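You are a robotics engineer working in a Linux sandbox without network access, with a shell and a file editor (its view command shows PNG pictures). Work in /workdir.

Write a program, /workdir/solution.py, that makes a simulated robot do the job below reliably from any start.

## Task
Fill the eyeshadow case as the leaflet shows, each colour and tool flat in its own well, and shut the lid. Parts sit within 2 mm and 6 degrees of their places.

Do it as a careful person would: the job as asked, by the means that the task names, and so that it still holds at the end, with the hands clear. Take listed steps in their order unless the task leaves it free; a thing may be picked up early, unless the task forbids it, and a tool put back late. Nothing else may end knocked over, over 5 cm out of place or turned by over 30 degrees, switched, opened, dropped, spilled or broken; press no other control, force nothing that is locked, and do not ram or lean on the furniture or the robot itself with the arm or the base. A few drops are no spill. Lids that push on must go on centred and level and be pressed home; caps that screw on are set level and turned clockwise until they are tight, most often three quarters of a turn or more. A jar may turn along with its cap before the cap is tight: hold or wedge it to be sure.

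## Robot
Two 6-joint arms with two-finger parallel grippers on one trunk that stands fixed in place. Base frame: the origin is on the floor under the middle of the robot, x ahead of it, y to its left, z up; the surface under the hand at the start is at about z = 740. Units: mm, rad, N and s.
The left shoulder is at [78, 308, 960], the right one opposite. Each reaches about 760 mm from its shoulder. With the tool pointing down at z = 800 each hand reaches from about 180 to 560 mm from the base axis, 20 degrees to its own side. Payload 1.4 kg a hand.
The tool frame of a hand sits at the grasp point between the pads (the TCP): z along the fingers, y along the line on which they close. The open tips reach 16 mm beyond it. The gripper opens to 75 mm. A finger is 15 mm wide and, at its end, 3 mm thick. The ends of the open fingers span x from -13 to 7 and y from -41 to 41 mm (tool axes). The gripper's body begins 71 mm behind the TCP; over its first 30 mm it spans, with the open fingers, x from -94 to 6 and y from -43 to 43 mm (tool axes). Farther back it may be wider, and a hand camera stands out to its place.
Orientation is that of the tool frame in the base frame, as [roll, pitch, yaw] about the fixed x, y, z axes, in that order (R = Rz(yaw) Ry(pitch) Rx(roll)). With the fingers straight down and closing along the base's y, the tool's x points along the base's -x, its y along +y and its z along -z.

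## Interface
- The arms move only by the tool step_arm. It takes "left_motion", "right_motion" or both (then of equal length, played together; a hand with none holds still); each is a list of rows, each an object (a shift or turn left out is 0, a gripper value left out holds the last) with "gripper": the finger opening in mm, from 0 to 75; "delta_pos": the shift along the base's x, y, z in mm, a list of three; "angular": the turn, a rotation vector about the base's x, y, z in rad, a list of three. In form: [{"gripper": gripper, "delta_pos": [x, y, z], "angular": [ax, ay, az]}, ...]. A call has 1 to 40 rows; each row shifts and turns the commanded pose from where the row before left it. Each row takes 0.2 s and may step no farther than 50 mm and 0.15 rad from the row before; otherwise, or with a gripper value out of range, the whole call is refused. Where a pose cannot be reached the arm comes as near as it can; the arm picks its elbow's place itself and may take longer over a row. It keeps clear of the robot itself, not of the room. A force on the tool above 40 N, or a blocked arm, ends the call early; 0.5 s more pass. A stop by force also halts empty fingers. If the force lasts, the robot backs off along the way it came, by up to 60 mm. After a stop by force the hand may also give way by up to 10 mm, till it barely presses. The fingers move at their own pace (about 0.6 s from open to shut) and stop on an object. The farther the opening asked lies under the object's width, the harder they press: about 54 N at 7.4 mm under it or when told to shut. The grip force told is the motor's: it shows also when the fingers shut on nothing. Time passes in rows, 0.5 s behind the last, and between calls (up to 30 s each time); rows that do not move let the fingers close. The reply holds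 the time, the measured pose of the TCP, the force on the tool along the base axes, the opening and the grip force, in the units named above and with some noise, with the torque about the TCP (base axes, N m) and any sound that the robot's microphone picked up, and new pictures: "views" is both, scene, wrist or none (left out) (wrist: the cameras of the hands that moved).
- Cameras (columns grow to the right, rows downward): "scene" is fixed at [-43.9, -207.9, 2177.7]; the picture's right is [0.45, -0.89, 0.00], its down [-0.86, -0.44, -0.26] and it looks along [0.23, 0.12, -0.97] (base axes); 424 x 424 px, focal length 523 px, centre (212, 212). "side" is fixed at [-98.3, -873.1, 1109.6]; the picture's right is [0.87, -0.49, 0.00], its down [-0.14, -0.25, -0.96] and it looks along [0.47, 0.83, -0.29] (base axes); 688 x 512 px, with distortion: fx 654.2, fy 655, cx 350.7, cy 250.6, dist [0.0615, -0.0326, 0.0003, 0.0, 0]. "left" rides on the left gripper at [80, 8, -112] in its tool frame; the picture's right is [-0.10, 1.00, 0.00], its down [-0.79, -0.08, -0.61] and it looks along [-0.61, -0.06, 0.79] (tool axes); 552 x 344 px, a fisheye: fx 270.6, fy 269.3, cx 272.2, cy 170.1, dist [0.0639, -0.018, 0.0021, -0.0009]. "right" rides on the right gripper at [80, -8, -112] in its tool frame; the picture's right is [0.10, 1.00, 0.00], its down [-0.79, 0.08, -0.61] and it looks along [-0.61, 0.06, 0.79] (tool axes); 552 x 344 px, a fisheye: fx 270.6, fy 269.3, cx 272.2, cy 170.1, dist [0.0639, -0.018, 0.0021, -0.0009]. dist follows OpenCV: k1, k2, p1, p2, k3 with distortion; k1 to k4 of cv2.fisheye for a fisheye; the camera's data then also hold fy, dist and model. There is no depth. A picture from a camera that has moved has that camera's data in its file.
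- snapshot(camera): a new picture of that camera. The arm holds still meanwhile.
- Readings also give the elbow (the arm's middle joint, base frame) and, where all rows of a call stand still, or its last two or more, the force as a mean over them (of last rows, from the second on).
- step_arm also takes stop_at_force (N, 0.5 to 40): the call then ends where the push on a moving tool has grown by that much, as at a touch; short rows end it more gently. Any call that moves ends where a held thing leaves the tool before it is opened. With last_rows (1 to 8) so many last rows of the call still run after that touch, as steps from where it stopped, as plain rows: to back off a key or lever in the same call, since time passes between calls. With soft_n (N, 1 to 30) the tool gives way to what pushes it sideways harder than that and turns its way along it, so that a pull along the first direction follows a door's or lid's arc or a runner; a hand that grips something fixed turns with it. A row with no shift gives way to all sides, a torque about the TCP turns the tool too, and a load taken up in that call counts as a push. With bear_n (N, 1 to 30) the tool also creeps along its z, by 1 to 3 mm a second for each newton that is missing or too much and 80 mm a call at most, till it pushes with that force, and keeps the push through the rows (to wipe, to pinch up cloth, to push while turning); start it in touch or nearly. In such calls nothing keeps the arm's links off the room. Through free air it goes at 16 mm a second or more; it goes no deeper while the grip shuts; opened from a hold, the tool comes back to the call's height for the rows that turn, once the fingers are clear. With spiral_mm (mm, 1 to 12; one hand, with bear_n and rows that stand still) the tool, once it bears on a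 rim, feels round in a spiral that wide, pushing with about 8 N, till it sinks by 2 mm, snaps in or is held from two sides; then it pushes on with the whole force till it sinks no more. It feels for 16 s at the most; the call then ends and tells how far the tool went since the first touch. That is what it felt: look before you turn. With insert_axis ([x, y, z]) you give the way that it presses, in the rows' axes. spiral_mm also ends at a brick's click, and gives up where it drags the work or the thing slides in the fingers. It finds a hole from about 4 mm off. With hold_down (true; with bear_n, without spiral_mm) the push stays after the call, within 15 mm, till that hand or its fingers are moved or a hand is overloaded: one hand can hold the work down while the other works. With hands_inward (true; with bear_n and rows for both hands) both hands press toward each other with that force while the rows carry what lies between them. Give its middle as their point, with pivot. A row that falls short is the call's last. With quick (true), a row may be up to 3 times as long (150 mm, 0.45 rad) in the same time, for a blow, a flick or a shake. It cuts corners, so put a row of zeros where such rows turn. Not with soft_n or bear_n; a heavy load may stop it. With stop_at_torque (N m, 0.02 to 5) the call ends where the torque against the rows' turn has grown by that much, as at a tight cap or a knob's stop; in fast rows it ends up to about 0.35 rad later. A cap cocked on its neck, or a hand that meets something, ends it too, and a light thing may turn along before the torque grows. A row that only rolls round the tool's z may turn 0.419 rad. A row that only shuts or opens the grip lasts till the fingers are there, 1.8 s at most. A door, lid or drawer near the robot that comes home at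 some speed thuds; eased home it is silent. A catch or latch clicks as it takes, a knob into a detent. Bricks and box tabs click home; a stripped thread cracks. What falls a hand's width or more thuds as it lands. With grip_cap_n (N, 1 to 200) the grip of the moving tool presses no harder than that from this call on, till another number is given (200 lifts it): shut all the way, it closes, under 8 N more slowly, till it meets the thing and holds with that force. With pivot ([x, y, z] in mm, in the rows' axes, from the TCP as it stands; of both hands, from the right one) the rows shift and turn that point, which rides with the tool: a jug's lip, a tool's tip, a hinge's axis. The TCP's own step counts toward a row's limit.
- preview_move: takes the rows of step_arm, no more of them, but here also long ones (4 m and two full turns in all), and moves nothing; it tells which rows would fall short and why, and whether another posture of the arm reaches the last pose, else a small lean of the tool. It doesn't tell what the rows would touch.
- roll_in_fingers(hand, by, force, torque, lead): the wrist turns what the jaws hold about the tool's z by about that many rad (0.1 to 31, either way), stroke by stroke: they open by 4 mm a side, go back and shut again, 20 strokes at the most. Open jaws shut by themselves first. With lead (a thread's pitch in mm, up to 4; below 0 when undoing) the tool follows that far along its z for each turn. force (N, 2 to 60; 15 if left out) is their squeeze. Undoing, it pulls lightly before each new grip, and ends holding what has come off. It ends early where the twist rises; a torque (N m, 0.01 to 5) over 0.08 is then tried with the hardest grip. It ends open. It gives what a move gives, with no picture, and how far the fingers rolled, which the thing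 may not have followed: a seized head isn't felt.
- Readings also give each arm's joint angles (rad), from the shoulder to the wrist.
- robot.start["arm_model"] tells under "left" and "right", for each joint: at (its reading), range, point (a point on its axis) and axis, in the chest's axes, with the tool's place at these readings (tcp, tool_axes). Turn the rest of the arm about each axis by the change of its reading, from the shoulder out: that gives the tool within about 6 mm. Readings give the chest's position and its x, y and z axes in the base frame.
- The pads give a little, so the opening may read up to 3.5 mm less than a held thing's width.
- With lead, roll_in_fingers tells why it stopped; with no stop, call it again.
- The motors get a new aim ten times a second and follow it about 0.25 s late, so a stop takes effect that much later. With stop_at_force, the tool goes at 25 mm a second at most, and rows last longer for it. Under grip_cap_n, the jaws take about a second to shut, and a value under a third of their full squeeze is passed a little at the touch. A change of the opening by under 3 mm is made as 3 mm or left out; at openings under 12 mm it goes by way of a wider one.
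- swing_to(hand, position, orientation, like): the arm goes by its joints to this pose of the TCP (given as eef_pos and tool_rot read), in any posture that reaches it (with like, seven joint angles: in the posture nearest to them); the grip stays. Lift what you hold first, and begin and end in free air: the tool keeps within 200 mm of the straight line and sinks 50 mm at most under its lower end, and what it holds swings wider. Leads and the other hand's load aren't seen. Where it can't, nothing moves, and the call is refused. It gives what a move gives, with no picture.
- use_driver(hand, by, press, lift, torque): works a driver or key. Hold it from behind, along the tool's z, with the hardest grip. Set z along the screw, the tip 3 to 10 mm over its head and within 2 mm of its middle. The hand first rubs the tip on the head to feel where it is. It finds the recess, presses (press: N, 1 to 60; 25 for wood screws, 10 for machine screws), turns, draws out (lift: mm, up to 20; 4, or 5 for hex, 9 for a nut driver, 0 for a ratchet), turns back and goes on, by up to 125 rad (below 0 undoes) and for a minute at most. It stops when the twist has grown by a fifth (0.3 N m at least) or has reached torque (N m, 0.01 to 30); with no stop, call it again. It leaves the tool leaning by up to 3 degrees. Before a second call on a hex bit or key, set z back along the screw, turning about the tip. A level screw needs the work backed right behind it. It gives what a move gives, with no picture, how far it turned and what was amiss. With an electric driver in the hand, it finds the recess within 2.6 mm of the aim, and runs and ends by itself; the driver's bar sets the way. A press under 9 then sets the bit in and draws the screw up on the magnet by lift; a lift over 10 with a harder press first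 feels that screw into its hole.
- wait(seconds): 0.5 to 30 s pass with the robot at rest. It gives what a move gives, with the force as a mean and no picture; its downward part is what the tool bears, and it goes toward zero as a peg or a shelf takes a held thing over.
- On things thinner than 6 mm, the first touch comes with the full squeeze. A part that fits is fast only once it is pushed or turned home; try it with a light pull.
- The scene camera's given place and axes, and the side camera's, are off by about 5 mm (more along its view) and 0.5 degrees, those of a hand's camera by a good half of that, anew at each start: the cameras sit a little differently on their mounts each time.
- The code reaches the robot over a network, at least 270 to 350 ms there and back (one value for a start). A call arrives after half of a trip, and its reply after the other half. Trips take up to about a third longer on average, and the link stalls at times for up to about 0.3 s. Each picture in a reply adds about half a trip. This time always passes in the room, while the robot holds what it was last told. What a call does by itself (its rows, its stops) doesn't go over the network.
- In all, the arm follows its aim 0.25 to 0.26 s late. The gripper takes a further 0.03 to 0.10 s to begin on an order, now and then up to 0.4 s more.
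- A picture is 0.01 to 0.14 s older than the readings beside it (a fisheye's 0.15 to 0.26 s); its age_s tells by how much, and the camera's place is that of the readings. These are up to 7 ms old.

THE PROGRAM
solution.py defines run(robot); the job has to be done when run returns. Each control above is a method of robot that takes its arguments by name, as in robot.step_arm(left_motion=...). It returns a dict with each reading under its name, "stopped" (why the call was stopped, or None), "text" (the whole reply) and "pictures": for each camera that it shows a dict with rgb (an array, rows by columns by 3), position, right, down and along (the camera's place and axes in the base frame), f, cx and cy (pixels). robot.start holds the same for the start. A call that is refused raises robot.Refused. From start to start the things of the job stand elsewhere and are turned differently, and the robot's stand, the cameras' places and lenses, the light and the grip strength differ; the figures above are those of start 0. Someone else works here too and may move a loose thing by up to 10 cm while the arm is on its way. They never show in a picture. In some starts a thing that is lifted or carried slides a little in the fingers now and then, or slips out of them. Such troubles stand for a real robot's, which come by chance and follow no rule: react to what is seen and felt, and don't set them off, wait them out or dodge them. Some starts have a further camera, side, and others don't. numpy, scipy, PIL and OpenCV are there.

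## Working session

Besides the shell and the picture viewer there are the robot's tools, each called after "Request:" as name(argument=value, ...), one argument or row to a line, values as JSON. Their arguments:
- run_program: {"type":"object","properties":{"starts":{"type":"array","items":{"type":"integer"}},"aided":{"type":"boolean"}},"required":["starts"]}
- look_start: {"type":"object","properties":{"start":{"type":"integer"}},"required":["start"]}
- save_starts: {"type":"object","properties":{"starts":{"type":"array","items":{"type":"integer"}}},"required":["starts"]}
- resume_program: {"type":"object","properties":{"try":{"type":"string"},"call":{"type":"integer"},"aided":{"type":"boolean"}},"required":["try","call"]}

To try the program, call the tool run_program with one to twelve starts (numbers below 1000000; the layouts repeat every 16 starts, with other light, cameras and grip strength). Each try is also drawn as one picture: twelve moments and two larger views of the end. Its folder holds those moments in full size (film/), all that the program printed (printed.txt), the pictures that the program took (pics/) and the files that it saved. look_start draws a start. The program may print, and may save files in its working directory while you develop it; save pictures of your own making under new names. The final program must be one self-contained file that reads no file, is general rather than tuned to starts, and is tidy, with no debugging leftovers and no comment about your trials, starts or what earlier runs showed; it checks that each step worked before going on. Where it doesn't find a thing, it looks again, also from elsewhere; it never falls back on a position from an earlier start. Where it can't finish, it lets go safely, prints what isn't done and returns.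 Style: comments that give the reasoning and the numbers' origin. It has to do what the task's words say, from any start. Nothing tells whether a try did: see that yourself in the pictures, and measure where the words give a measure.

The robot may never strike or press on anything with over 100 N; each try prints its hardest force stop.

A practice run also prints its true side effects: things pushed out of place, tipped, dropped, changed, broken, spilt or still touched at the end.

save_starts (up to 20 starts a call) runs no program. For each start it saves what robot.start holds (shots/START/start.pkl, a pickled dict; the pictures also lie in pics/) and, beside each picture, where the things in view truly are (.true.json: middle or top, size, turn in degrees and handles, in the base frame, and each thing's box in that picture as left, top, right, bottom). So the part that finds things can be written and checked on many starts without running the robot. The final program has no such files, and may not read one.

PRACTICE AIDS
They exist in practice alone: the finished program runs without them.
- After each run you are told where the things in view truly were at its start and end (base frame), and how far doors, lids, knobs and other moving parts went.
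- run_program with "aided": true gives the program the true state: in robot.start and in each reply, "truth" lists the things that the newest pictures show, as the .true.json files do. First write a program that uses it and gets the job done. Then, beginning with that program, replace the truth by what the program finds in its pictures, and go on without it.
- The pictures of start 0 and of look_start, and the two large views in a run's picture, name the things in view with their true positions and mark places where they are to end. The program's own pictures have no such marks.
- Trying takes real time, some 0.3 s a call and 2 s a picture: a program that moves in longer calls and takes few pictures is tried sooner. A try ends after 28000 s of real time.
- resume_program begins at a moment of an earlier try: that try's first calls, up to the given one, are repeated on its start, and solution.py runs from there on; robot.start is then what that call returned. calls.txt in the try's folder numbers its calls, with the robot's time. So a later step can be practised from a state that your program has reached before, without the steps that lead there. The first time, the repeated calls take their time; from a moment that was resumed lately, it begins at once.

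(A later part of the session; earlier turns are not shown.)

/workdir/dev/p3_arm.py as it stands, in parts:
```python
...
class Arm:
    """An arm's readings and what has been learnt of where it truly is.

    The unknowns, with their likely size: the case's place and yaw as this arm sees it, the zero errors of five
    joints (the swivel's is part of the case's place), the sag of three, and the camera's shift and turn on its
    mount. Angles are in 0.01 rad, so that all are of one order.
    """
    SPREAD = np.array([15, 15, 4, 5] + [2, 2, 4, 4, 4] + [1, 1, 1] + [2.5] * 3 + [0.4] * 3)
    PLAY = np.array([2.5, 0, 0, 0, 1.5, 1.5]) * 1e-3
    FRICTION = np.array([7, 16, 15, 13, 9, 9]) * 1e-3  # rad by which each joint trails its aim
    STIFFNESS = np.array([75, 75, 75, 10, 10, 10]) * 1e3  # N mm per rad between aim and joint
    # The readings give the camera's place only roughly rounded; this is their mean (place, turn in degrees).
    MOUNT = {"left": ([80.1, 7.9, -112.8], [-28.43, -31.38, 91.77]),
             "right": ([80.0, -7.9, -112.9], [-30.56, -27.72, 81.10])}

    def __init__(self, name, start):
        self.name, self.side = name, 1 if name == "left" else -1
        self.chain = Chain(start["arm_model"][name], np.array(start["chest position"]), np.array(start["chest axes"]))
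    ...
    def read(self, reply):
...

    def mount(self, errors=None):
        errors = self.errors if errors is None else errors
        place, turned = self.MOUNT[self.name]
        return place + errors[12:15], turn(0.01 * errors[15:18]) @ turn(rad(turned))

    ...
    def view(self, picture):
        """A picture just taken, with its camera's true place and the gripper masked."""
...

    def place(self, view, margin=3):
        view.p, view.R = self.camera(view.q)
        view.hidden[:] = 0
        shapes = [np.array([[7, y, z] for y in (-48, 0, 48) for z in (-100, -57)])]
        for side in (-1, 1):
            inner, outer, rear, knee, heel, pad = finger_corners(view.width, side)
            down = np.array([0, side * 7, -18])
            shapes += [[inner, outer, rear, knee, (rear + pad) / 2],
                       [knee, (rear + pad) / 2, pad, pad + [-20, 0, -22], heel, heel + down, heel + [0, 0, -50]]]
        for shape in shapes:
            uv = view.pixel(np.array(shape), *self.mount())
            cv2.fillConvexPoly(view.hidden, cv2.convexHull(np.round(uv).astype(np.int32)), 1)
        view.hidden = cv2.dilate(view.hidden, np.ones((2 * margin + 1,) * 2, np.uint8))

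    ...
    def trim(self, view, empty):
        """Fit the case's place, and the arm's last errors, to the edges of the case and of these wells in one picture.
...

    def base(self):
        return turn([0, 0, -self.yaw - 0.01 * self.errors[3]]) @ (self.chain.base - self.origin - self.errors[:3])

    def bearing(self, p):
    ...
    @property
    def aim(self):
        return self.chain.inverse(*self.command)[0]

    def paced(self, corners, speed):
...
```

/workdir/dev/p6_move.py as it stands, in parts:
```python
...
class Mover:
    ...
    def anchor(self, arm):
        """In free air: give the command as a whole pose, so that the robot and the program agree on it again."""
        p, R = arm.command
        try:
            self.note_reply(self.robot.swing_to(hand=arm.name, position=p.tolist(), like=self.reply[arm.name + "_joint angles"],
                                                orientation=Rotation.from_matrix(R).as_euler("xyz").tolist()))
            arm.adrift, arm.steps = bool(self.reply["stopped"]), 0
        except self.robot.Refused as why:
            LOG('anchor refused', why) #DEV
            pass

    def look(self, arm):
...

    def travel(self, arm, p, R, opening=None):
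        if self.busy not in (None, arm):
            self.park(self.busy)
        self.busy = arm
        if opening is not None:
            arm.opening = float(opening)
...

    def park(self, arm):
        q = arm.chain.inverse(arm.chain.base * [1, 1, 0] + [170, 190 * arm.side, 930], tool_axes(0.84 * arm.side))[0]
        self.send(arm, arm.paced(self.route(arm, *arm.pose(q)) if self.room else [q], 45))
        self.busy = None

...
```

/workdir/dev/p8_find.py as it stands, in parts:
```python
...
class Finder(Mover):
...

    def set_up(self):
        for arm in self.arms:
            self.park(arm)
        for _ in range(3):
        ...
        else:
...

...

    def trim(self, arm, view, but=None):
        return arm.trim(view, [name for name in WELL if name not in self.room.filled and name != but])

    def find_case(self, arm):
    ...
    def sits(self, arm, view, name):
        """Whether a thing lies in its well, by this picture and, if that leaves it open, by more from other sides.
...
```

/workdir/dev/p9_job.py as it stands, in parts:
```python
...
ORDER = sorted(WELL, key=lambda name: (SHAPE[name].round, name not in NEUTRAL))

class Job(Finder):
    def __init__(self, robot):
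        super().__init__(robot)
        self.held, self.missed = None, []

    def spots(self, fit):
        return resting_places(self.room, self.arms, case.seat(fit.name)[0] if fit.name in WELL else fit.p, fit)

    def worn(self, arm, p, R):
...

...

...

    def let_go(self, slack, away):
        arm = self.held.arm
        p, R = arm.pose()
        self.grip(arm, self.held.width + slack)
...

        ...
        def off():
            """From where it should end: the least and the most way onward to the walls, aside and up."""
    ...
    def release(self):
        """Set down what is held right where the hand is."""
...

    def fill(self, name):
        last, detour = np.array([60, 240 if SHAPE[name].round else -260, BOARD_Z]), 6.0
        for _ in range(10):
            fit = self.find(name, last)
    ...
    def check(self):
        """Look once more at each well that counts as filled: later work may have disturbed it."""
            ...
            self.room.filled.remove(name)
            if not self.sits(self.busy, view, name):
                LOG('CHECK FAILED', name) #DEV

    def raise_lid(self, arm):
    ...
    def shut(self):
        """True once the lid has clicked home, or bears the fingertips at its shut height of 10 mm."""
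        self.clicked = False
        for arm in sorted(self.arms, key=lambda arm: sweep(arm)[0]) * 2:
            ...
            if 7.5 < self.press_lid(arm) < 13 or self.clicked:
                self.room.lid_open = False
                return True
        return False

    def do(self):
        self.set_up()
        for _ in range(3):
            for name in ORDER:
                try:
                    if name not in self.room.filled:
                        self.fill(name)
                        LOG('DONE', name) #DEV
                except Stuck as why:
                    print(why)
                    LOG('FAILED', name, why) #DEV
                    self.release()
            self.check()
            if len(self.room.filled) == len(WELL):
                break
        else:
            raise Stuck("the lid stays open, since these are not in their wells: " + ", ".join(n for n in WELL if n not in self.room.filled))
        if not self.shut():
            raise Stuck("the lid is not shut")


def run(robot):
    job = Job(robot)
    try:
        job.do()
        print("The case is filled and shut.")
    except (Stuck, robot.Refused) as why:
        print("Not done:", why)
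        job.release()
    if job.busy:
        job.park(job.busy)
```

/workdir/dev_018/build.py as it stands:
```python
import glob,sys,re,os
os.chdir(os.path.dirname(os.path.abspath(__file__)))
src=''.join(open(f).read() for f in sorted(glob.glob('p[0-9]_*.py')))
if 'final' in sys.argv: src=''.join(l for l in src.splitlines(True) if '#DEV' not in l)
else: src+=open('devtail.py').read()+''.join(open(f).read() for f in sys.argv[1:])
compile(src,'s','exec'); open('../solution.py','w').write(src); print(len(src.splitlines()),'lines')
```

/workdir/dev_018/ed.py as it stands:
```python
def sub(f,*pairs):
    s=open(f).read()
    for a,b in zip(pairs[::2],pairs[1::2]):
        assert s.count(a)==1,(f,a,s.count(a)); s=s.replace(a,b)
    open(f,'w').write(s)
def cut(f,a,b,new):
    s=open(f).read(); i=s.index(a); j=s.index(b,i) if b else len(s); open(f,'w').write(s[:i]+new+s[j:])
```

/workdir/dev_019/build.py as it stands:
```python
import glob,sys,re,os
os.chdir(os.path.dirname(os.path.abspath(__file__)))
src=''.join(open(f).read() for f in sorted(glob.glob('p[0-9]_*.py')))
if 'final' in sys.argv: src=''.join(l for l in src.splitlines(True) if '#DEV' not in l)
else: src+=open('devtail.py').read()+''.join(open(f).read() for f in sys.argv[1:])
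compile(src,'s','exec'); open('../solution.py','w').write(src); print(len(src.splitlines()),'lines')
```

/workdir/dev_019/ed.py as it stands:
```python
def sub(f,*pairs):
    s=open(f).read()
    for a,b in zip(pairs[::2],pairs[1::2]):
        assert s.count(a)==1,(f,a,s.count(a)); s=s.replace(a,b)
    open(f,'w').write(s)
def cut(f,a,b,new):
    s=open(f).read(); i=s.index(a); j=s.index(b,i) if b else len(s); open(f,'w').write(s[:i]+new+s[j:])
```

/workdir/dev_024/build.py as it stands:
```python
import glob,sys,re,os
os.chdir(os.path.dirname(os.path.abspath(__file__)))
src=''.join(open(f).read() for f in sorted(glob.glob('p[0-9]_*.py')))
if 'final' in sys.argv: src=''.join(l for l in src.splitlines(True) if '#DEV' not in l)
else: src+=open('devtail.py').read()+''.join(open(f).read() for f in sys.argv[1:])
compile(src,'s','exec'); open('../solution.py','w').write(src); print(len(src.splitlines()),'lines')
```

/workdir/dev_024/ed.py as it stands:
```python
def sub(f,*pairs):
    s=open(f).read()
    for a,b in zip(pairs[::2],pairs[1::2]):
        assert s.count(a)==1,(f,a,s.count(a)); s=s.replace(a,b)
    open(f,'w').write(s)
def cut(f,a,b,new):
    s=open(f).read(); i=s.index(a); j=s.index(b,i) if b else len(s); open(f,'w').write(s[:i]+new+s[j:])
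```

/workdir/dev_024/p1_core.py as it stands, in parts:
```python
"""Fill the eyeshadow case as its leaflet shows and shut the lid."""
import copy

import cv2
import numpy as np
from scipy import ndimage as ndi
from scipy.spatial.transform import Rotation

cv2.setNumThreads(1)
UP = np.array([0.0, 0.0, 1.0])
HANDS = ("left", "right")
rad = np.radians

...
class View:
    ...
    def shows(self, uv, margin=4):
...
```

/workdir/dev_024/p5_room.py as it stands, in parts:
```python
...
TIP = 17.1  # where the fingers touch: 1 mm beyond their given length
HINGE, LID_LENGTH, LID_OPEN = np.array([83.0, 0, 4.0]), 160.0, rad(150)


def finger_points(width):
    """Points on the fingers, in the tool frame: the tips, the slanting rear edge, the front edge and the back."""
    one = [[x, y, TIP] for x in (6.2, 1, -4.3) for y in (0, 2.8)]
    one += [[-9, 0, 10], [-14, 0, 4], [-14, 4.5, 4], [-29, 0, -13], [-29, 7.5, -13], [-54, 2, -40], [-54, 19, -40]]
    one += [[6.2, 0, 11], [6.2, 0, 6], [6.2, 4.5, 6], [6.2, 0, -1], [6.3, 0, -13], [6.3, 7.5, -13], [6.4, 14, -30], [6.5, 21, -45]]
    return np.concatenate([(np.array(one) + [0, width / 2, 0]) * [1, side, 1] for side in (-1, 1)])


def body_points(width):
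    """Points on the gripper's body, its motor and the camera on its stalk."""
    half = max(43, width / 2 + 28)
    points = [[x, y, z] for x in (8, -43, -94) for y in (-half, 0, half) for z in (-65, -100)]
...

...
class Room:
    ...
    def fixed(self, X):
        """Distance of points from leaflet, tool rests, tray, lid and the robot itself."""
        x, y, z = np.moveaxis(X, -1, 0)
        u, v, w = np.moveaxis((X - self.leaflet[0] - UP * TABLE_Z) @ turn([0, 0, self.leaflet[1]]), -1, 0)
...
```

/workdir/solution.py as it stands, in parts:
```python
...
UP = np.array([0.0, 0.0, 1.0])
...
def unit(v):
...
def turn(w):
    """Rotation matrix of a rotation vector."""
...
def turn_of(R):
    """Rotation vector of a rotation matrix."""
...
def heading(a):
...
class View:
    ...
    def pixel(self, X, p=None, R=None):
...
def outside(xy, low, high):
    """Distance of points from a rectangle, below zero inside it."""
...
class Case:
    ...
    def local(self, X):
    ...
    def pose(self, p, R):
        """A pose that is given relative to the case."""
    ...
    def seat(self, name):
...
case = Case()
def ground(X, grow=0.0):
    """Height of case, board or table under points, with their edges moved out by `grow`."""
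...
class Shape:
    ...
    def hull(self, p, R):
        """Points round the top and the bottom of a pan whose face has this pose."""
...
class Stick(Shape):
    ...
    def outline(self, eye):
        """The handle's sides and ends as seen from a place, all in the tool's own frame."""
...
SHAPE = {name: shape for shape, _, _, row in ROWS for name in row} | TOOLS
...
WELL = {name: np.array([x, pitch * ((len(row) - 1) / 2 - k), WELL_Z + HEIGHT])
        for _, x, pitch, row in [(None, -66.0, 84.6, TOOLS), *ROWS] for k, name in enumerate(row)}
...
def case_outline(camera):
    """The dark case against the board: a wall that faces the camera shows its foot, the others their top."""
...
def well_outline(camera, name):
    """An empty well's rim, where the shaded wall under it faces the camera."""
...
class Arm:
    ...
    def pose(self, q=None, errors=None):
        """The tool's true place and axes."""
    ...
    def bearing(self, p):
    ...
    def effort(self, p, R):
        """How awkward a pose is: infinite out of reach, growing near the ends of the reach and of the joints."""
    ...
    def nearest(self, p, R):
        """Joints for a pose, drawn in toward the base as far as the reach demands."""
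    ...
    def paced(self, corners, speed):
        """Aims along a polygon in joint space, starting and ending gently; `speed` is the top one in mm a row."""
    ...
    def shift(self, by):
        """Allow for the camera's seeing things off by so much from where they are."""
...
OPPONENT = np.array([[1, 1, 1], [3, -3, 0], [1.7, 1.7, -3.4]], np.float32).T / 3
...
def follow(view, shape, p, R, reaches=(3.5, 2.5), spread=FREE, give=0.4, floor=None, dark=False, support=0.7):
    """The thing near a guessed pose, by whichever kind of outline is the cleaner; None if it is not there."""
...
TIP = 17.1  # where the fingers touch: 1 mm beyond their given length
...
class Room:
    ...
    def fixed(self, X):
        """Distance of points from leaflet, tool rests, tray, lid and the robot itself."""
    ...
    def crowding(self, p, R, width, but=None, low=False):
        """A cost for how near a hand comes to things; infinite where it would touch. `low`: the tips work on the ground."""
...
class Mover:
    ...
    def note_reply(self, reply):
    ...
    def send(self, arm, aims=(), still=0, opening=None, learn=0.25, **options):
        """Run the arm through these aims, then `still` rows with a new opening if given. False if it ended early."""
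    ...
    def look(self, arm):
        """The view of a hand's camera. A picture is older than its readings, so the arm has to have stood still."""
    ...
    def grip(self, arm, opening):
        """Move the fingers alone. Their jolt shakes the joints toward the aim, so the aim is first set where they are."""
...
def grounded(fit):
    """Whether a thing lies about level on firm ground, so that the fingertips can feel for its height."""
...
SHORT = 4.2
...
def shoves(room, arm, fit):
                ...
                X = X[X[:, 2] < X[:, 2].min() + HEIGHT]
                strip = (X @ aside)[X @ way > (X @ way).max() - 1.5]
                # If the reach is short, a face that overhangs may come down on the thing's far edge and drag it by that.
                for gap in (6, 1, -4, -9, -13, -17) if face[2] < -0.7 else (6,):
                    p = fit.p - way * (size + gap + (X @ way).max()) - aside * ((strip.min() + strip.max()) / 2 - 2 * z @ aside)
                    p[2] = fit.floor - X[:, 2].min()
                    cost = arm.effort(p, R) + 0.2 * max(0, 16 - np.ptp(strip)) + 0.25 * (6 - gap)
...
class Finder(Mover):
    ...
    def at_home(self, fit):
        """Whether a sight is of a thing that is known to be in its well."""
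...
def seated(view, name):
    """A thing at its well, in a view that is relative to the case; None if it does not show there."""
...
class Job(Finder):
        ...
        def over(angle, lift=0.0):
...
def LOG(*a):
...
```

```bash
cd /workdir/dev; cp -r ../dev ../dev_035; cat > /tmp/e.py <<'EOF'
from ed import *
import re
sub('p1_core.py','''"""Fill the eyeshadow case as its leaflet shows and shut the lid."""
''','''"""Fill the eyeshadow case as its leaflet shows and shut the lid.

The scene camera gives the case's rough place. The arms are soft and their readings some degrees off, so each arm
first measures its own errors against the case's outline. Then each pan and tool is found with a hand camera, taken
by two sides, measured in the fingers, dipped aslant into its well, drawn to the well's wall and let go there; a
picture has to show it flat in the well. What leans, lies face down or is out of reach is first laid flat on the
board, turned over or pushed nearer. At last the lid is swung forward and pressed home.

Lengths are in mm. Choices between grips, views and ways are made by costs: about 1 for a slight drawback, 5 and
more for a real risk, infinite for what cannot be done.
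"""
''')
sub('p5_room.py','''HINGE, LID_LENGTH, LID_OPEN = np.array([83.0, 0, 4.0]), 160.0, rad(150)
''','''HINGE, LID_OPEN = np.array([83.0, 0, 4.0]), rad(150)  # the lid is 160 mm long and leans back against its stop
''','''    """Points on the fingers, in the tool frame: the tips, the slanting rear edge, the front edge and the back."""
''','''    """Points on the fingers, in the tool frame: the tips, the slanting rear edge, the front edge and the back.

    They follow the outline that the hand's own camera shows.
    """
''','''    """Points on the gripper's body, its motor and the camera on its stalk."""
''','''    """Points on the gripper's body, its motor and the camera on its stalk, by the robot's given sizes."""
''','''        """Distance of points from leaflet, tool rests, tray, lid and the robot itself."""
''','''        """Distance of points from leaflet, tool rests, tray, lid and the robot itself, each as a simple block."""
''')
sub('p3_arm.py','''    mount. Angles are in 0.01 rad, so that all are of one order.
''','''    mount. Angles are in 0.01 rad, so that all are of one order. The sizes are the robot's given tolerances; play,
    friction and stiffness are what its readings show against the commands.
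''','''    PLAY = np.array([2.5, 0, 0, 0, 1.5, 1.5]) * 1e-3
''','''    PLAY = np.array([2.5, 0, 0, 0, 1.5, 1.5]) * 1e-3  # rad to either side between motor and link
''','''    def mount(self, errors=None):
''','''    def mount(self, errors=None):
        """The camera's place and axes in the tool frame."""
''','''    def place(self, view, margin=3):
''','''    def place(self, view, margin=3):
        """Give a view its camera's place by the present errors, and mask the gripper with a margin in pixels."""
''','''    def base(self):
''','''    def base(self):
        """A point on the swivel's axis."""
''','''    def aim(self):
''','''    def aim(self):
        """The joint angles that the motors are told."""
''')
sub('p6_move.py','''        except self.robot.Refused as why:
            LOG('anchor refused', why) #DEV
            pass
''','''        except self.robot.Refused:
            LOG('anchor refused') #DEV
            pass  # nothing has moved, and the next journey tries again
''','''    def travel(self, arm, p, R, opening=None):
''','''    def travel(self, arm, p, R, opening=None):
        """Go to a pose by a clear route, once the other arm is out of the way. False if the move ended early."""
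''','''    def park(self, arm):
''','''    def park(self, arm):
        """Swing an arm out to its own side, 190 mm over the table and clear of the scene camera's view."""
''')
sub('p8_find.py','''    def set_up(self):
''','''    def set_up(self):
        """Find the case and the leaflet from above, then get to know each arm and what lies on its side."""
''','''    def trim(self, arm, view, but=None):
''','''    def trim(self, arm, view, but=None):
        """Renew the case's place by a picture. The wells that are empty help, but for the one being filled."""
''')
s=open('p9_job.py').read(); s=re.sub(r"\n +import pickle; pickle.dump.*#DEV","",s); open('p9_job.py','w').write(s)
sub('p9_job.py','''class Job(Finder):
    def __init__(self, robot):
        super().__init__(robot)
        self.held, self.missed = None, []
''','''class Job(Finder):
    """The steps of the job, each checked by a picture or a reading."""

    def __init__(self, robot):
        super().__init__(robot)
        self.held = None  # the grip on what is in the fingers
        self.missed = []  # tool poses that have been tried
''','''    def spots(self, fit):
''','''    def spots(self, fit):
        """Free places on the board from which a thing can go on to its well."""
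''','''    def let_go(self, slack, away):
''','''    def let_go(self, slack, away):
        """Open the fingers by `slack` beyond the thing's width, and move off."""
''','''    def fill(self, name):
''','''    def fill(self, name):
        """Bring one thing into its well. Each pass begins with a fresh look, whatever became of the last."""
''','''            if not self.sits(self.busy, view, name):
                LOG('CHECK FAILED', name) #DEV
''','''            self.sits(self.busy, view, name)
            if name not in self.room.filled: LOG('CHECK FAILED', name) #DEV
''')
cut('p9_job.py','    def do(self):',None,'''    def do(self):
        """Fill all wells and shut the lid. What will not go in at first may do so once the board is emptier."""
        self.set_up()
        for _ in range(3):
            for name in ORDER:
                try:
                    if name not in self.room.filled:
                        self.fill(name)
                        LOG('DONE', name) #DEV
                except (Stuck, self.robot.Refused) as why:
                    print(f"The {name} has to wait: {why}.")
                    LOG('FAILED', name, why) #DEV
                    self.release()
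            self.check()
            if len(self.room.filled) == len(WELL):
                self.shut()
                return

    def report(self):
        missing = [name for name in ORDER if not self.room or name not in self.room.filled]
        if missing:
            return "Not done: the lid is open, and these are not in their wells: " + ", ".join(missing) + "."
        return "Not done: the lid is not shut." if self.room.lid_open else "The case is filled and shut."


def run(robot):
    job = Job(robot)
    try:
        job.do()
    except (Stuck, robot.Refused) as why:
        print(f"Stopped: {why}.")
        job.release()
    if job.busy:
        job.park(job.busy)
    print(job.report())
''')
sub('p9_job.py','''        """True once the lid has clicked home, or bears the fingertips at its shut height of 10 mm."""
''','''        """Work the lid till it has clicked home, or bears the fingertips at its shut height of 10 mm."""
''','''                self.room.lid_open = False
                return True
        return False
''','''                self.room.lid_open = False
                return
''')
EOF
python3 -c "exec(open('/tmp/e.py').read())"; python3 build.py final; cd ..; awk '{ if (length($0)>120) print FNR": "$0 }' solution.py
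```

```text
2321 lines
238:             uv = [view.pixel((edge[:, 0] + d * edge[:, 2]) @ turn([0, 0, yaw]).T + shifts[:, None]) for d in (-gap, gap)]
331:         side = np.hypot(local[..., 0], local[..., 1]) - self.half[0] if self.round else outside(local, -self.half, self.half)
369:         return cv2.GaussianBlur((view.rgb / view.board) @ self.tint / (view.grey / view.board.mean() + 0.5), (0, 0), 0.8)
583:             return case.p + np.r_[x[:2], 0], case.R @ turn(0.01 * x[2] * UP), self.learnt + np.r_[0, 0, x[3], 0, x[4:], np.zeros(9)]
594:                 edge = np.concatenate([case_outline(near.p)] + [well_outline(near.p, name) for name in empty if reach < 4])
596:                 x = solve(lambda x: ((near.pixel(X, *eye(x)) - uv) * n).sum(1), x, spread, 1.0, max(0.5, reach / 6), rounds=1)
649:         return share * np.where(change > 0, self.lag[1] + self.PLAY, self.lag[0] - self.PLAY) * np.tanh(np.abs(change) / 0.002)
672:                 pairs.append(({"delta_pos": shift.tolist(), "angular": turned.tolist(), "gripper": opening}, (at, axes)))
682:         fine = np.concatenate([np.linspace(a, b, 8, endpoint=False) for a, b in zip([self.aim, *corners], corners)] + [corners[-1:]])
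684:         steps = [max(np.linalg.norm(b[0] - a[0]) / speed, np.linalg.norm(turn_of(b[1] @ a[1].T)) / min(0.13, speed / 150), 1e-6)
741:         even = cv2.morphologyEx(((slope < level) & (view.hidden == 0)).astype(np.uint8), cv2.MORPH_OPEN, np.ones((3, 3)))
802:         self.index, self.uv, self.n = np.nonzero(seen)[0][good], (uv[seen] + n[seen] * offset[:, None])[good], n[seen][good]
839:         self.index, self.uv, self.n, self.shown = np.nonzero(good)[0], (uv + n * offset[:, None])[good], n[good], seen.mean()
987:     return [f for k, f in enumerate(fits) if f.shape is fits[0].shape and all(f.R[:, 2] @ g.R[:, 2] < 0.99 for g in fits[:k])]
1007:                 if abs(np.linalg.norm(p - view.p) / away - 1) < 0.3 and R[2, 2] > -0.3 and unit(view.p - p) @ R[:, 2] > 0.22:
1025:             _, labels, stats, _ = cv2.connectedComponentsWithStats(((tinge > level) & (view.hidden == 0)).astype(np.uint8))
1038:                     beyond = p + np.arange(26, 35, 2.0)[:, None, None] * way + np.array([[0], [-7], [7]]) * np.cross(UP, way)
1040:                     ways.append((np.linalg.norm((shade[:, 1:] - shade[:, :1]) @ OPPONENT, axis=2).min(1).mean(), p, way))
1042:                 fit = follow(view, shape, p + UP * HEIGHT / 2, np.c_[way, np.cross(UP, way), UP], (5, 3, 2.5), FREE * [1, 1, 1, 1, 0.1, 1], 0.2)
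1064:     one += [[6.2, 0, 11], [6.2, 0, 6], [6.2, 4.5, 6], [6.2, 0, -1], [6.3, 0, -13], [6.3, 7.5, -13], [6.4, 14, -30], [6.5, 21, -45]]
1111:         for shape, p, R in [(f.shape, f.p, f.R) for f in self.loose] + [(SHAPE[name], *case.seat(name)) for name in self.filled]:
1117:         """A cost for how near a hand comes to things; infinite where it would touch. `low`: the tips work on the ground."""
1120:         gap = np.minimum(self.gap(X, but), X[:, 2] - ground(X, 3) + np.r_[np.full(len(fingers), 99.0 * low), np.zeros(len(body))])
1153:             self.note_reply(self.robot.step_arm(**{arm.name + "_motion": [row for row, _ in pairs[k:k + 40]]}, **options))
1162:             fresh = (way * (arm.q - before) > 0.004) & (not arm.adrift) & (way * lag > 0.1 * arm.FRICTION) & (way * lag < 2.2 * arm.FRICTION)
1170:             self.note_reply(self.robot.swing_to(hand=arm.name, position=p.tolist(), like=self.reply[arm.name + "_joint angles"],
1187:         """Move the fingers alone. Their jolt shakes the joints toward the aim, so the aim is first set where they are."""
1212:         aims += [goal + ahead + down * sinking * depth for depth in np.linspace(0, beyond, int(np.ceil(beyond / 1.8)) + 1)[1:]]
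1249:         way = np.array([arm.nearest(base + turn(k * swing) @ (p - base - k * inward * (inward > 2) * outward), turn(k * swing) @ R)
1325:                 best = min(best, (cost + 2 * self.room.crowding(p - 10 * UP, R, width), p, R), key=lambda option: option[0])
1394:     edgy = sum(((X[:, 2] - ground(X, grow) < -1) & (ground(X, grow) > ground(X, 2))).any() for grow in (4, 6, 8, 10)) * grounded(fit)
1411:         pitches = [0, 7, 14, 21, 27, 33, 38, 43, 47, 50, -10, -20, -30, -38] if fit.tilt < 0.26 else np.arange(-140, 141, 10)
1416:             if R[2, 2] > -0.5 or abs(y[2]) > 0.6 or arm.effort(at - R[:, 2] * TIP - 8 * heading(arm.bearing(at)), R) == np.inf:
1463:         spins = arm.bearing(seat) - np.arctan2(case.R[1, 0], case.R[0, 0]) + rad([0, -20, 20, -45, 45, -70, 70, -90, 90])
1464:         ways = [(turn(UP * (spin + np.pi / 2 - np.arctan2(closing[1], closing[0]))), [rad(a) * heading(spin) * way for a in (13, 16, 19)],
1480:             room.crowding(*grip.tool(*entry.pose(short)), grip.width + slack, seat, low=True) for short, slack in ((SHORT, 0), (0, 10)))
1491:     far = np.min([np.maximum(np.linalg.norm((X - a.base())[:, :2], axis=1), np.linalg.norm((goal - a.base())[:2])) for a in arms], 0)
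1492:     cost = (np.maximum(far - 470, 0) / 70) ** 2 + np.linalg.norm(X - fit.p, axis=1) / 300 + 3 * np.maximum(0, 1 - gap / 35) ** 2
1504:     flat = [(180 * back + tilt, (tilt / 20) ** 2) for tilt in ([0] if fit.flat and not back else [0, 15, -15, 30, -30, 45, -45])]
1535:                     found.append((cost + room.crowding(p + drop * UP, R, grip.width + 12, at, low=True), at + drop * UP, axes))
1546:     edges = np.array([[x, side * (2.8 + 0.155 * up), TIP - up] for up in range(30) for x in (6.2, -4.3 - 0.74 * up) for side in (-1, 1)])
1576:                 # If the reach is short, a face that overhangs may come down on the thing's far edge and drag it by that.
1578:                     p = fit.p - way * (size + gap + (X @ way).max()) - aside * ((strip.min() + strip.max()) / 2 - 2 * z @ aside)
1622:     return min(((max(arm.effort(*pose) for pose in way) + 0.1 * k, way) for k, way in enumerate(ways)), key=lambda pair: pair[0])
1686:         """Enter the things in a picture, or those round a place; better sights replace earlier ones of the same spot."""
1689:                  if self.room.fixed(view.on_level(view.pixel(fits[0].p), TABLE_Z + 20)) > -8 and not self.at_home(fits[0])]
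1729:         best = {fit.name: fit for fit in sorted((fits[0] for fits in self.seen), key=lambda f: -f.doubt) if fit.name not in self.room.filled}
1748:                 view = self.look_at(arm, place, facing=[f.R[:, 2] for f in rivals[:2]], avoid=eyes, opening=max(arm.opening, 45))
1760:             if new[0].flat and fits[0].flat and new[0].name == fits[0].name != "metal" and new[0].floor == fits[0].floor:
1786:         X = X[(self.room.fixed(X + 12 * UP) > 0) & (np.min([np.linalg.norm(X - a.base(), axis=1) for a in self.arms], 0) < 760)]
1793:                 for R in (tool_axes(arm.bearing(p) + rad(a), rad(b)) for a in (0, -55, 55, -100, 100) for b in (-25, 0, 20, 40)):
1796:                         clear = arm.lens.shows(arm.lens.pixel(X, eye, axes), 25) & (np.linalg.norm(eye - X, axis=1) < 310)
1814:             extra = {name: 1.5 * (name == "white"), "metal": max(2, fit.doubt - 0.5) + 2 * (name in NEUTRAL and fit.flat)}
1874:             view = self.look_at(arm, case.seat(name)[0], 150, facing=[unit([-0.6, 0, 1])] * shape.tool, avoid=eyes, opening=max(arm.opening, 45))
1918:         return 2.0 * sum(a is arm and np.linalg.norm(at - p) < 12 and np.linalg.norm(axes - R) < 0.4 for a, at, axes in self.missed)
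1976:             ways = [(cost + self.worn(arm, p, R), arm, p, end, R) for arm in self.arms for cost, p, end, R in shoves(self.room, arm, fit)]
1983:             now = follow(self.look(arm), fit.shape, fit.p, fit.R, (18, 10, 6, 3.5, 2.5), np.array([8, 8, 0.1, 1, 1, 5]), support=0.58)
2043:             if not touch and (np.abs(miss) < [2.5 - 0.5 * deep, 4, 1.2 if grounded(fit) and not deep else 2]).all() and low == deep:
2052:         back = unit(UP - grip.R[:, 2]) * max(24, shape.hull(at, axes)[:, 2].max() - (grip.p + TIP * grip.R[:, 2])[2] + 14)
2055:         lift = next((h * UP for h in range(0, 81, 20) if shape.tool or unit(eye + h * UP - at) @ axes[:, 2] > STEEP + 0.12), 0 * UP)
2241:             if view is None or np.linalg.norm(view.p - seat) > 215 or not seated(self.trim(self.busy, view, name), name):
2247:         """Take the lid between open fingers at its side and swing it till it leans forward, where its hinge holds it."""
2268:         self.send(arm, arm.paced([arm.nearest(np.r_[arm.pose()[0][:2], p[2]], R), arm.nearest(p, R), arm.nearest(*over(behind))], 35), still=1)
2269:         self.send(arm, arm.paced([arm.nearest(*over(angle)) for angle in np.linspace(behind, rad(8), 12)[1:]], 10), still=1, learn=0)
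```

```bash
cd /workdir/dev; python3 build.py final >/dev/null; cp ../solution.py /tmp/before.py; cat > /tmp/e.py <<'EOF'
from ed import *
import glob
def brk(*parts, at):
    """join of parts is found once in some file; re-join with newline + `at` spaces"""
    old=' '.join(parts)
    fs=[f for f in glob.glob('p[0-9]_*.py') if old in open(f).read()]
    assert len(fs)==1,(old,fs)
    sub(fs[0],old,('\n'+' '*at).join(parts))
def rep(old,new):
    fs=[f for f in glob.glob('p[0-9]_*.py') if old in open(f).read()]
    assert len(fs)==1,(old,fs); sub(fs[0],old,new)
brk('.T + shifts[:, None])','for d in (-gap, gap)]',at=18)
rep('''        side = np.hypot(local[..., 0], local[..., 1]) - self.half[0] if self.round else outside(local, -self.half, self.half)
''','''        side = (np.hypot(local[..., 0], local[..., 1]) - self.half[0] if self.round
                else outside(local, -self.half, self.half))
''')
rep('''        return cv2.GaussianBlur((view.rgb / view.board) @ self.tint / (view.grey / view.board.mean() + 0.5), (0, 0), 0.8)
''','''        tinge = (view.rgb / view.board) @ self.tint / (view.grey / view.board.mean() + 0.5)
        return cv2.GaussianBlur(tinge, (0, 0), 0.8)
''')
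rep('''            return case.p + np.r_[x[:2], 0], case.R @ turn(0.01 * x[2] * UP), self.learnt + np.r_[0, 0, x[3], 0, x[4:], np.zeros(9)]
''','''            errors = self.learnt + np.r_[0, 0, x[3], 0, x[4:], np.zeros(9)]
            return case.p + np.r_[x[:2], 0], case.R @ turn(0.01 * x[2] * UP), errors
''')
rep('''                edge = np.concatenate([case_outline(near.p)] + [well_outline(near.p, name) for name in empty if reach < 4])
''','''                wells = [well_outline(near.p, name) for name in empty if reach < 4]
                edge = np.concatenate([case_outline(near.p)] + wells)
''')
brk('- uv) * n).sum(1),','x, spread, 1.0, max(0.5, reach / 6), rounds=1)',at=26)
rep('''        return share * np.where(change > 0, self.lag[1] + self.PLAY, self.lag[0] - self.PLAY) * np.tanh(np.abs(change) / 0.002)
''','''        full = np.where(change > 0, self.lag[1] + self.PLAY, self.lag[0] - self.PLAY)
        return share * full * np.tanh(np.abs(change) / 0.002)
''')
rep('''                pairs.append(({"delta_pos": shift.tolist(), "angular": turned.tolist(), "gripper": opening}, (at, axes)))
''','''                row = {"delta_pos": shift.tolist(), "angular": turned.tolist(), "gripper": opening}
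                pairs.append((row, (at, axes)))
''')
rep('''        fine = np.concatenate([np.linspace(a, b, 8, endpoint=False) for a, b in zip([self.aim, *corners], corners)] + [corners[-1:]])
''','''        legs = [np.linspace(a, b, 8, endpoint=False) for a, b in zip([self.aim, *corners], corners)]
        fine = np.concatenate(legs + [corners[-1:]])
''')
rep('''        steps = [max(np.linalg.norm(b[0] - a[0]) / speed, np.linalg.norm(turn_of(b[1] @ a[1].T)) / min(0.13, speed / 150), 1e-6)
''','''        turning = min(0.13, speed / 150)
        steps = [max(np.linalg.norm(b[0] - a[0]) / speed, np.linalg.norm(turn_of(b[1] @ a[1].T)) / turning, 1e-6)
''')
rep('''        even = cv2.morphologyEx(((slope < level) & (view.hidden == 0)).astype(np.uint8), cv2.MORPH_OPEN, np.ones((3, 3)))
''','''        even = ((slope < level) & (view.hidden == 0)).astype(np.uint8)
        even = cv2.morphologyEx(even, cv2.MORPH_OPEN, np.ones((3, 3)))
''')
rep('''        self.index, self.uv, self.n = np.nonzero(seen)[0][good], (uv[seen] + n[seen] * offset[:, None])[good], n[seen][good]
''','''        self.index = np.nonzero(seen)[0][good]
        self.uv, self.n = (uv[seen] + n[seen] * offset[:, None])[good], n[seen][good]
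''')
rep('''        self.index, self.uv, self.n, self.shown = np.nonzero(good)[0], (uv + n * offset[:, None])[good], n[good], seen.mean()
''','''        self.index, self.shown = np.nonzero(good)[0], seen.mean()
        self.uv, self.n = (uv + n * offset[:, None])[good], n[good]
''')
brk('    return [f for k, f in enumerate(fits)','if f.shape is fits[0].shape and all(',at=12)
rep('''                if abs(np.linalg.norm(p - view.p) / away - 1) < 0.3 and R[2, 2] > -0.3 and unit(view.p - p) @ R[:, 2] > 0.22:
''','''                well_sized = abs(np.linalg.norm(p - view.p) / away - 1) < 0.3
                if well_sized and R[2, 2] > -0.3 and unit(view.p - p) @ R[:, 2] > 0.22:
''')
rep('''            _, labels, stats, _ = cv2.connectedComponentsWithStats(((tinge > level) & (view.hidden == 0)).astype(np.uint8))
''','''            streaks = ((tinge > level) & (view.hidden == 0)).astype(np.uint8)
            _, labels, stats, _ = cv2.connectedComponentsWithStats(streaks)
''')
rep('''                    beyond = p + np.arange(26, 35, 2.0)[:, None, None] * way + np.array([[0], [-7], [7]]) * np.cross(UP, way)
''','''                    sides = np.array([[0], [-7], [7]]) * np.cross(UP, way)
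                    beyond = p + np.arange(26, 35, 2.0)[:, None, None] * way + sides
''')
rep('''                    ways.append((np.linalg.norm((shade[:, 1:] - shade[:, :1]) @ OPPONENT, axis=2).min(1).mean(), p, way))
''','''                    contrast = np.linalg.norm((shade[:, 1:] - shade[:, :1]) @ OPPONENT, axis=2)
                    ways.append((contrast.min(1).mean(), p, way))
''')
brk('np.c_[way, np.cross(UP, way), UP], (5, 3, 2.5),','FREE * [1, 1, 1, 1, 0.1, 1], 0.2)',at=29)
rep('''    one += [[6.2, 0, 11], [6.2, 0, 6], [6.2, 4.5, 6], [6.2, 0, -1], [6.3, 0, -13], [6.3, 7.5, -13], [6.4, 14, -30], [6.5, 21, -45]]
''','''    one += [[6.2, 0, 11], [6.2, 0, 6], [6.2, 4.5, 6], [6.2, 0, -1], [6.3, 0, -13]]
    one += [[6.3, 7.5, -13], [6.4, 14, -30], [6.5, 21, -45]]
''')
rep('''        for shape, p, R in [(f.shape, f.p, f.R) for f in self.loose] + [(SHAPE[name], *case.seat(name)) for name in self.filled]:
''','''        things = [(f.shape, f.p, f.R) for f in self.loose] + [(SHAPE[name], *case.seat(name)) for name in self.filled]
        for shape, p, R in things:
''')
rep('''"""A cost for how near a hand comes to things; infinite where it would touch. `low`: the tips work on the ground."""''','''"""A cost for how near a hand comes to things, infinite at a touch. If `low`, the tips may meet the ground."""''')
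rep('''        gap = np.minimum(self.gap(X, but), X[:, 2] - ground(X, 3) + np.r_[np.full(len(fingers), 99.0 * low), np.zeros(len(body))])
''','''        exempt = np.r_[np.full(len(fingers), 99.0 * low), np.zeros(len(body))]
        gap = np.minimum(self.gap(X, but), X[:, 2] - ground(X, 3) + exempt)
''')
rep('''            self.note_reply(self.robot.step_arm(**{arm.name + "_motion": [row for row, _ in pairs[k:k + 40]]}, **options))
''','''            motion = {arm.name + "_motion": [row for row, _ in pairs[k:k + 40]]}
            self.note_reply(self.robot.step_arm(**motion, **options))
''')
rep('''            fresh = (way * (arm.q - before) > 0.004) & (not arm.adrift) & (way * lag > 0.1 * arm.FRICTION) & (way * lag < 2.2 * arm.FRICTION)
''','''            likely = (way * lag > 0.1 * arm.FRICTION) & (way * lag < 2.2 * arm.FRICTION)
            fresh = (way * (arm.q - before) > 0.004) & (not arm.adrift) & likely
''')
brk('position=p.tolist(),','like=self.reply[arm.name + "_joint angles"],',at=48)
rep('''"""Move the fingers alone. Their jolt shakes the joints toward the aim, so the aim is first set where they are."""''','''"""Move the fingers alone. Their jolt shakes the joints toward the aim, so that is first set where they are."""''')
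rep('''        aims += [goal + ahead + down * sinking * depth for depth in np.linspace(0, beyond, int(np.ceil(beyond / 1.8)) + 1)[1:]]
''','''        depths = np.linspace(0, beyond, int(np.ceil(beyond / 1.8)) + 1)[1:]
        aims += [goal + ahead + down * sinking * depth for depth in depths]
''')
rep('''        way = np.array([arm.nearest(base + turn(k * swing) @ (p - base - k * inward * (inward > 2) * outward), turn(k * swing) @ R)
''','''        draw = -inward * (inward > 2) * outward
        way = np.array([arm.nearest(base + turn(k * swing) @ (p - base + k * draw), turn(k * swing) @ R)
''')
rep('''                best = min(best, (cost + 2 * self.room.crowding(p - 10 * UP, R, width), p, R), key=lambda option: option[0])
''','''                cost += 2 * self.room.crowding(p - 10 * UP, R, width)
                best = min(best, (cost, p, R), key=lambda option: option[0])
''')
brk('(ground(X, grow) > ground(X, 2))).any()','for grow in (4, 6, 8, 10)) * grounded(fit)',at=15)
rep('''        pitches = [0, 7, 14, 21, 27, 33, 38, 43, 47, 50, -10, -20, -30, -38] if fit.tilt < 0.26 else np.arange(-140, 141, 10)
''','''        pitches = ([0, 7, 14, 21, 27, 33, 38, 43, 47, 50, -10, -20, -30, -38] if fit.tilt < 0.26
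                   else np.arange(-140, 141, 10))
''')
rep('''            if R[2, 2] > -0.5 or abs(y[2]) > 0.6 or arm.effort(at - R[:, 2] * TIP - 8 * heading(arm.bearing(at)), R) == np.inf:
''','''            nearest = at - R[:, 2] * TIP - 8 * heading(arm.bearing(at))
            if R[2, 2] > -0.5 or abs(y[2]) > 0.6 or arm.effort(nearest, R) == np.inf:
''')
rep('''        spins = arm.bearing(seat) - np.arctan2(case.R[1, 0], case.R[0, 0]) + rad([0, -20, 20, -45, 45, -70, 70, -90, 90])
        ways = [(turn(UP * (spin + np.pi / 2 - np.arctan2(closing[1], closing[0]))), [rad(a) * heading(spin) * way for a in (13, 16, 19)],
                 [heading(spin) * way]) for spin in spins for way in (-1, 1)]
''','''        outward = arm.bearing(seat) - np.arctan2(case.R[1, 0], case.R[0, 0])
        ways = [(turn(UP * (spin + np.pi / 2 - np.arctan2(closing[1], closing[0]))),
                 [rad(a) * heading(spin) * way for a in (13, 16, 19)], [heading(spin) * way])
                for spin in outward + rad([0, -20, 20, -45, 45, -70, 70, -90, 90]) for way in (-1, 1)]
''')
brk('grip.width + slack, seat, low=True)','for short, slack in ((SHORT, 0), (0, 10)))',at=12)
brk('np.linalg.norm((goal - a.base())[:2]))','for a in arms], 0)',at=18)
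rep('''    cost = (np.maximum(far - 470, 0) / 70) ** 2 + np.linalg.norm(X - fit.p, axis=1) / 300 + 3 * np.maximum(0, 1 - gap / 35) ** 2
''','''    # Up to some 470 mm from its swivel an arm works with the fingers upright.
    cost = (np.maximum(far - 470, 0) / 70) ** 2 + np.linalg.norm(X - fit.p, axis=1) / 300
    cost += 3 * np.maximum(0, 1 - gap / 35) ** 2
''')
brk('(tilt / 20) ** 2)','for tilt in ([0] if fit.flat and not back',at=12)
rep('''                    found.append((cost + room.crowding(p + drop * UP, R, grip.width + 12, at, low=True), at + drop * UP, axes))
''','''                    cost += room.crowding(p + drop * UP, R, grip.width + 12, at, low=True)
                    found.append((cost, at + drop * UP, axes))
''')
brk('side * (2.8 + 0.155 * up), TIP - up]','for up in range(30) for x in',at=22)
rep('''# If the reach is short, a face that overhangs may come down on the thing's far edge and drag it by that.''','''# If the reach is short, a face that overhangs may come down on the thing's far edge and drag it.''')
rep('''                for gap in (6, 1, -4, -9, -13, -17) if face[2] < -0.7 else (6,):
                    p = fit.p - way * (size + gap + (X @ way).max()) - aside * ((strip.min() + strip.max()) / 2 - 2 * z @ aside)
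''','''                for gap in (6, 1, -4, -9, -13, -17) if face[2] < -0.7 else (6,):
                    p = fit.p - way * (size + gap + (X @ way).max()) - aside * offset
''')
rep('''                strip = (X @ aside)[X @ way > (X @ way).max() - 1.5]
''','''                strip = (X @ aside)[X @ way > (X @ way).max() - 1.5]
                offset = (strip.min() + strip.max()) / 2 - 2 * z @ aside
''')
rep('''    return min(((max(arm.effort(*pose) for pose in way) + 0.1 * k, way) for k, way in enumerate(ways)), key=lambda pair: pair[0])
''','''    costs = [max(arm.effort(*pose) for pose in way) + 0.1 * k for k, way in enumerate(ways)]
    return min(zip(costs, ways), key=lambda pair: pair[0])
''')
rep('''"""Enter the things in a picture, or those round a place; better sights replace earlier ones of the same spot."""''','''"""Enter the things in a picture, or those round a place; a better sight replaces an earlier one of its spot."""''')
brk('TABLE_Z + 20)) > -8','and not self.at_home(fits[0])]',at=17)
brk('key=lambda f: -f.doubt)','if fit.name not in self.room.filled}',at=16)
brk('facing=[f.R[:, 2] for f in rivals[:2]], avoid=eyes,','opening=max(arm.opening, 45))',at=36)
rep('''            if new[0].flat and fits[0].flat and new[0].name == fits[0].name != "metal" and new[0].floor == fits[0].floor:
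''','''            alike = new[0].name == fits[0].name != "metal" and new[0].floor == fits[0].floor
            if new[0].flat and fits[0].flat and alike:
''')
rep('''        X = X[(self.room.fixed(X + 12 * UP) > 0) & (np.min([np.linalg.norm(X - a.base(), axis=1) for a in self.arms], 0) < 760)]
''','''        in_reach = np.min([np.linalg.norm(X - a.base(), axis=1) for a in self.arms], 0) < 760
        X = X[(self.room.fixed(X + 12 * UP) > 0) & in_reach]
''')
brk('rad(a), rad(b))','for a in (0, -55, 55, -100, 100) for b in',at=26)
rep('''                        clear = arm.lens.shows(arm.lens.pixel(X, eye, axes), 25) & (np.linalg.norm(eye - X, axis=1) < 310)
''','''                        near = np.linalg.norm(eye - X, axis=1) < 310
                        clear = arm.lens.shows(arm.lens.pixel(X, eye, axes), 25) & near
''')
brk('extra = {name: 1.5 * (name == "white"),','"metal": max(2',at=21)
brk('* shape.tool, avoid=eyes,','opening=max(arm.opening, 45))',at=32)
brk('np.linalg.norm(axes - R) < 0.4','for a, at, axes in self.missed)',at=25)
brk('arm, p, end, R)','for arm in self.arms for cost, p, end, R in shoves',at=20)
rep('''            now = follow(self.look(arm), fit.shape, fit.p, fit.R, (18, 10, 6, 3.5, 2.5), np.array([8, 8, 0.1, 1, 1, 5]), support=0.58)
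''','''            spread = np.array([8, 8, 0.1, 1, 1, 5])
            now = follow(self.look(arm), fit.shape, fit.p, fit.R, (18, 10, 6, 3.5, 2.5), spread, support=0.58)
''')
rep('''            if not touch and (np.abs(miss) < [2.5 - 0.5 * deep, 4, 1.2 if grounded(fit) and not deep else 2]).all() and low == deep:
''','''            allowed = [2.5 - 0.5 * deep, 4, 1.2 if grounded(fit) and not deep else 2]
            if not touch and (np.abs(miss) < allowed).all() and low == deep:
''')
rep('''        back = unit(UP - grip.R[:, 2]) * max(24, shape.hull(at, axes)[:, 2].max() - (grip.p + TIP * grip.R[:, 2])[2] + 14)
''','''        jutting = shape.hull(at, axes)[:, 2].max() - (grip.p + TIP * grip.R[:, 2])[2]
        back = unit(UP - grip.R[:, 2]) * max(24, jutting + 14)
''')
brk('for h in range(0, 81, 20)','if shape.tool or unit(eye + h * UP',at=21)
rep('''            if view is None or np.linalg.norm(view.p - seat) > 215 or not seated(self.trim(self.busy, view, name), name):
''','''            near = view is not None and np.linalg.norm(view.p - seat) <= 215
            if not near or not seated(self.trim(self.busy, view, name), name):
''')
rep('''"""Take the lid between open fingers at its side and swing it till it leans forward, where its hinge holds it."""''','''"""Take the lid's side between open fingers and swing it till it leans forward, where its hinge holds it."""''')
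rep('''        self.send(arm, arm.paced([arm.nearest(np.r_[arm.pose()[0][:2], p[2]], R), arm.nearest(p, R), arm.nearest(*over(behind))], 35), still=1)
        self.send(arm, arm.paced([arm.nearest(*over(angle)) for angle in np.linspace(behind, rad(8), 12)[1:]], 10), still=1, learn=0)
''','''        approach = [(np.r_[arm.pose()[0][:2], p[2]], R), (p, R), over(behind)]
        self.send(arm, arm.paced([arm.nearest(*pose) for pose in approach], 35), still=1)
        arc = [over(angle) for angle in np.linspace(behind, rad(8), 12)[1:]]
        self.send(arm, arm.paced([arm.nearest(*pose) for pose in arc], 10), still=1, learn=0)
''')
EOF
python3 -c "exec(open('/tmp/e.py').read())"; python3 build.py final; cd ..; awk '{ if (length($0)>120) print FNR": "$0 }' solution.py; grep -n "LOG\|DEV\|globals" solution.py; python3 - <<'EOF'
import ast,re
src=open('/workdir/solution.py').read(); t=ast.parse(src)
for f in ast.walk(t):
    if isinstance(f,ast.FunctionDef):
        st={n.id for n in ast.walk(f) if isinstance(n,ast.Name) and isinstance(n.ctx,ast.Store)}|{a.arg for a in f.args.args}
        ld={n.id for n in ast.walk(f) if isinstance(n,ast.Name) and isinstance(n.ctx,ast.Load)}
        u=st-ld-{'_','self'}
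        if u: print('unused',f.name,u)
        if len(re.findall(r'\b'+f.name+r'\b',src))<2: print('uncalled',f.name)
print(re.findall(r'\n\n\n\n',src))
EOF
```

```text
2380 lines
[]
```

```bash
cd /workdir; cp solution.py final_036.py; cp -r dev dev_036; diff /tmp/before.py solution.py | grep -c '^>' ; python3 -c "import solution; print('ok')"; rm -rf __pycache__
```

```text
124
ok
```

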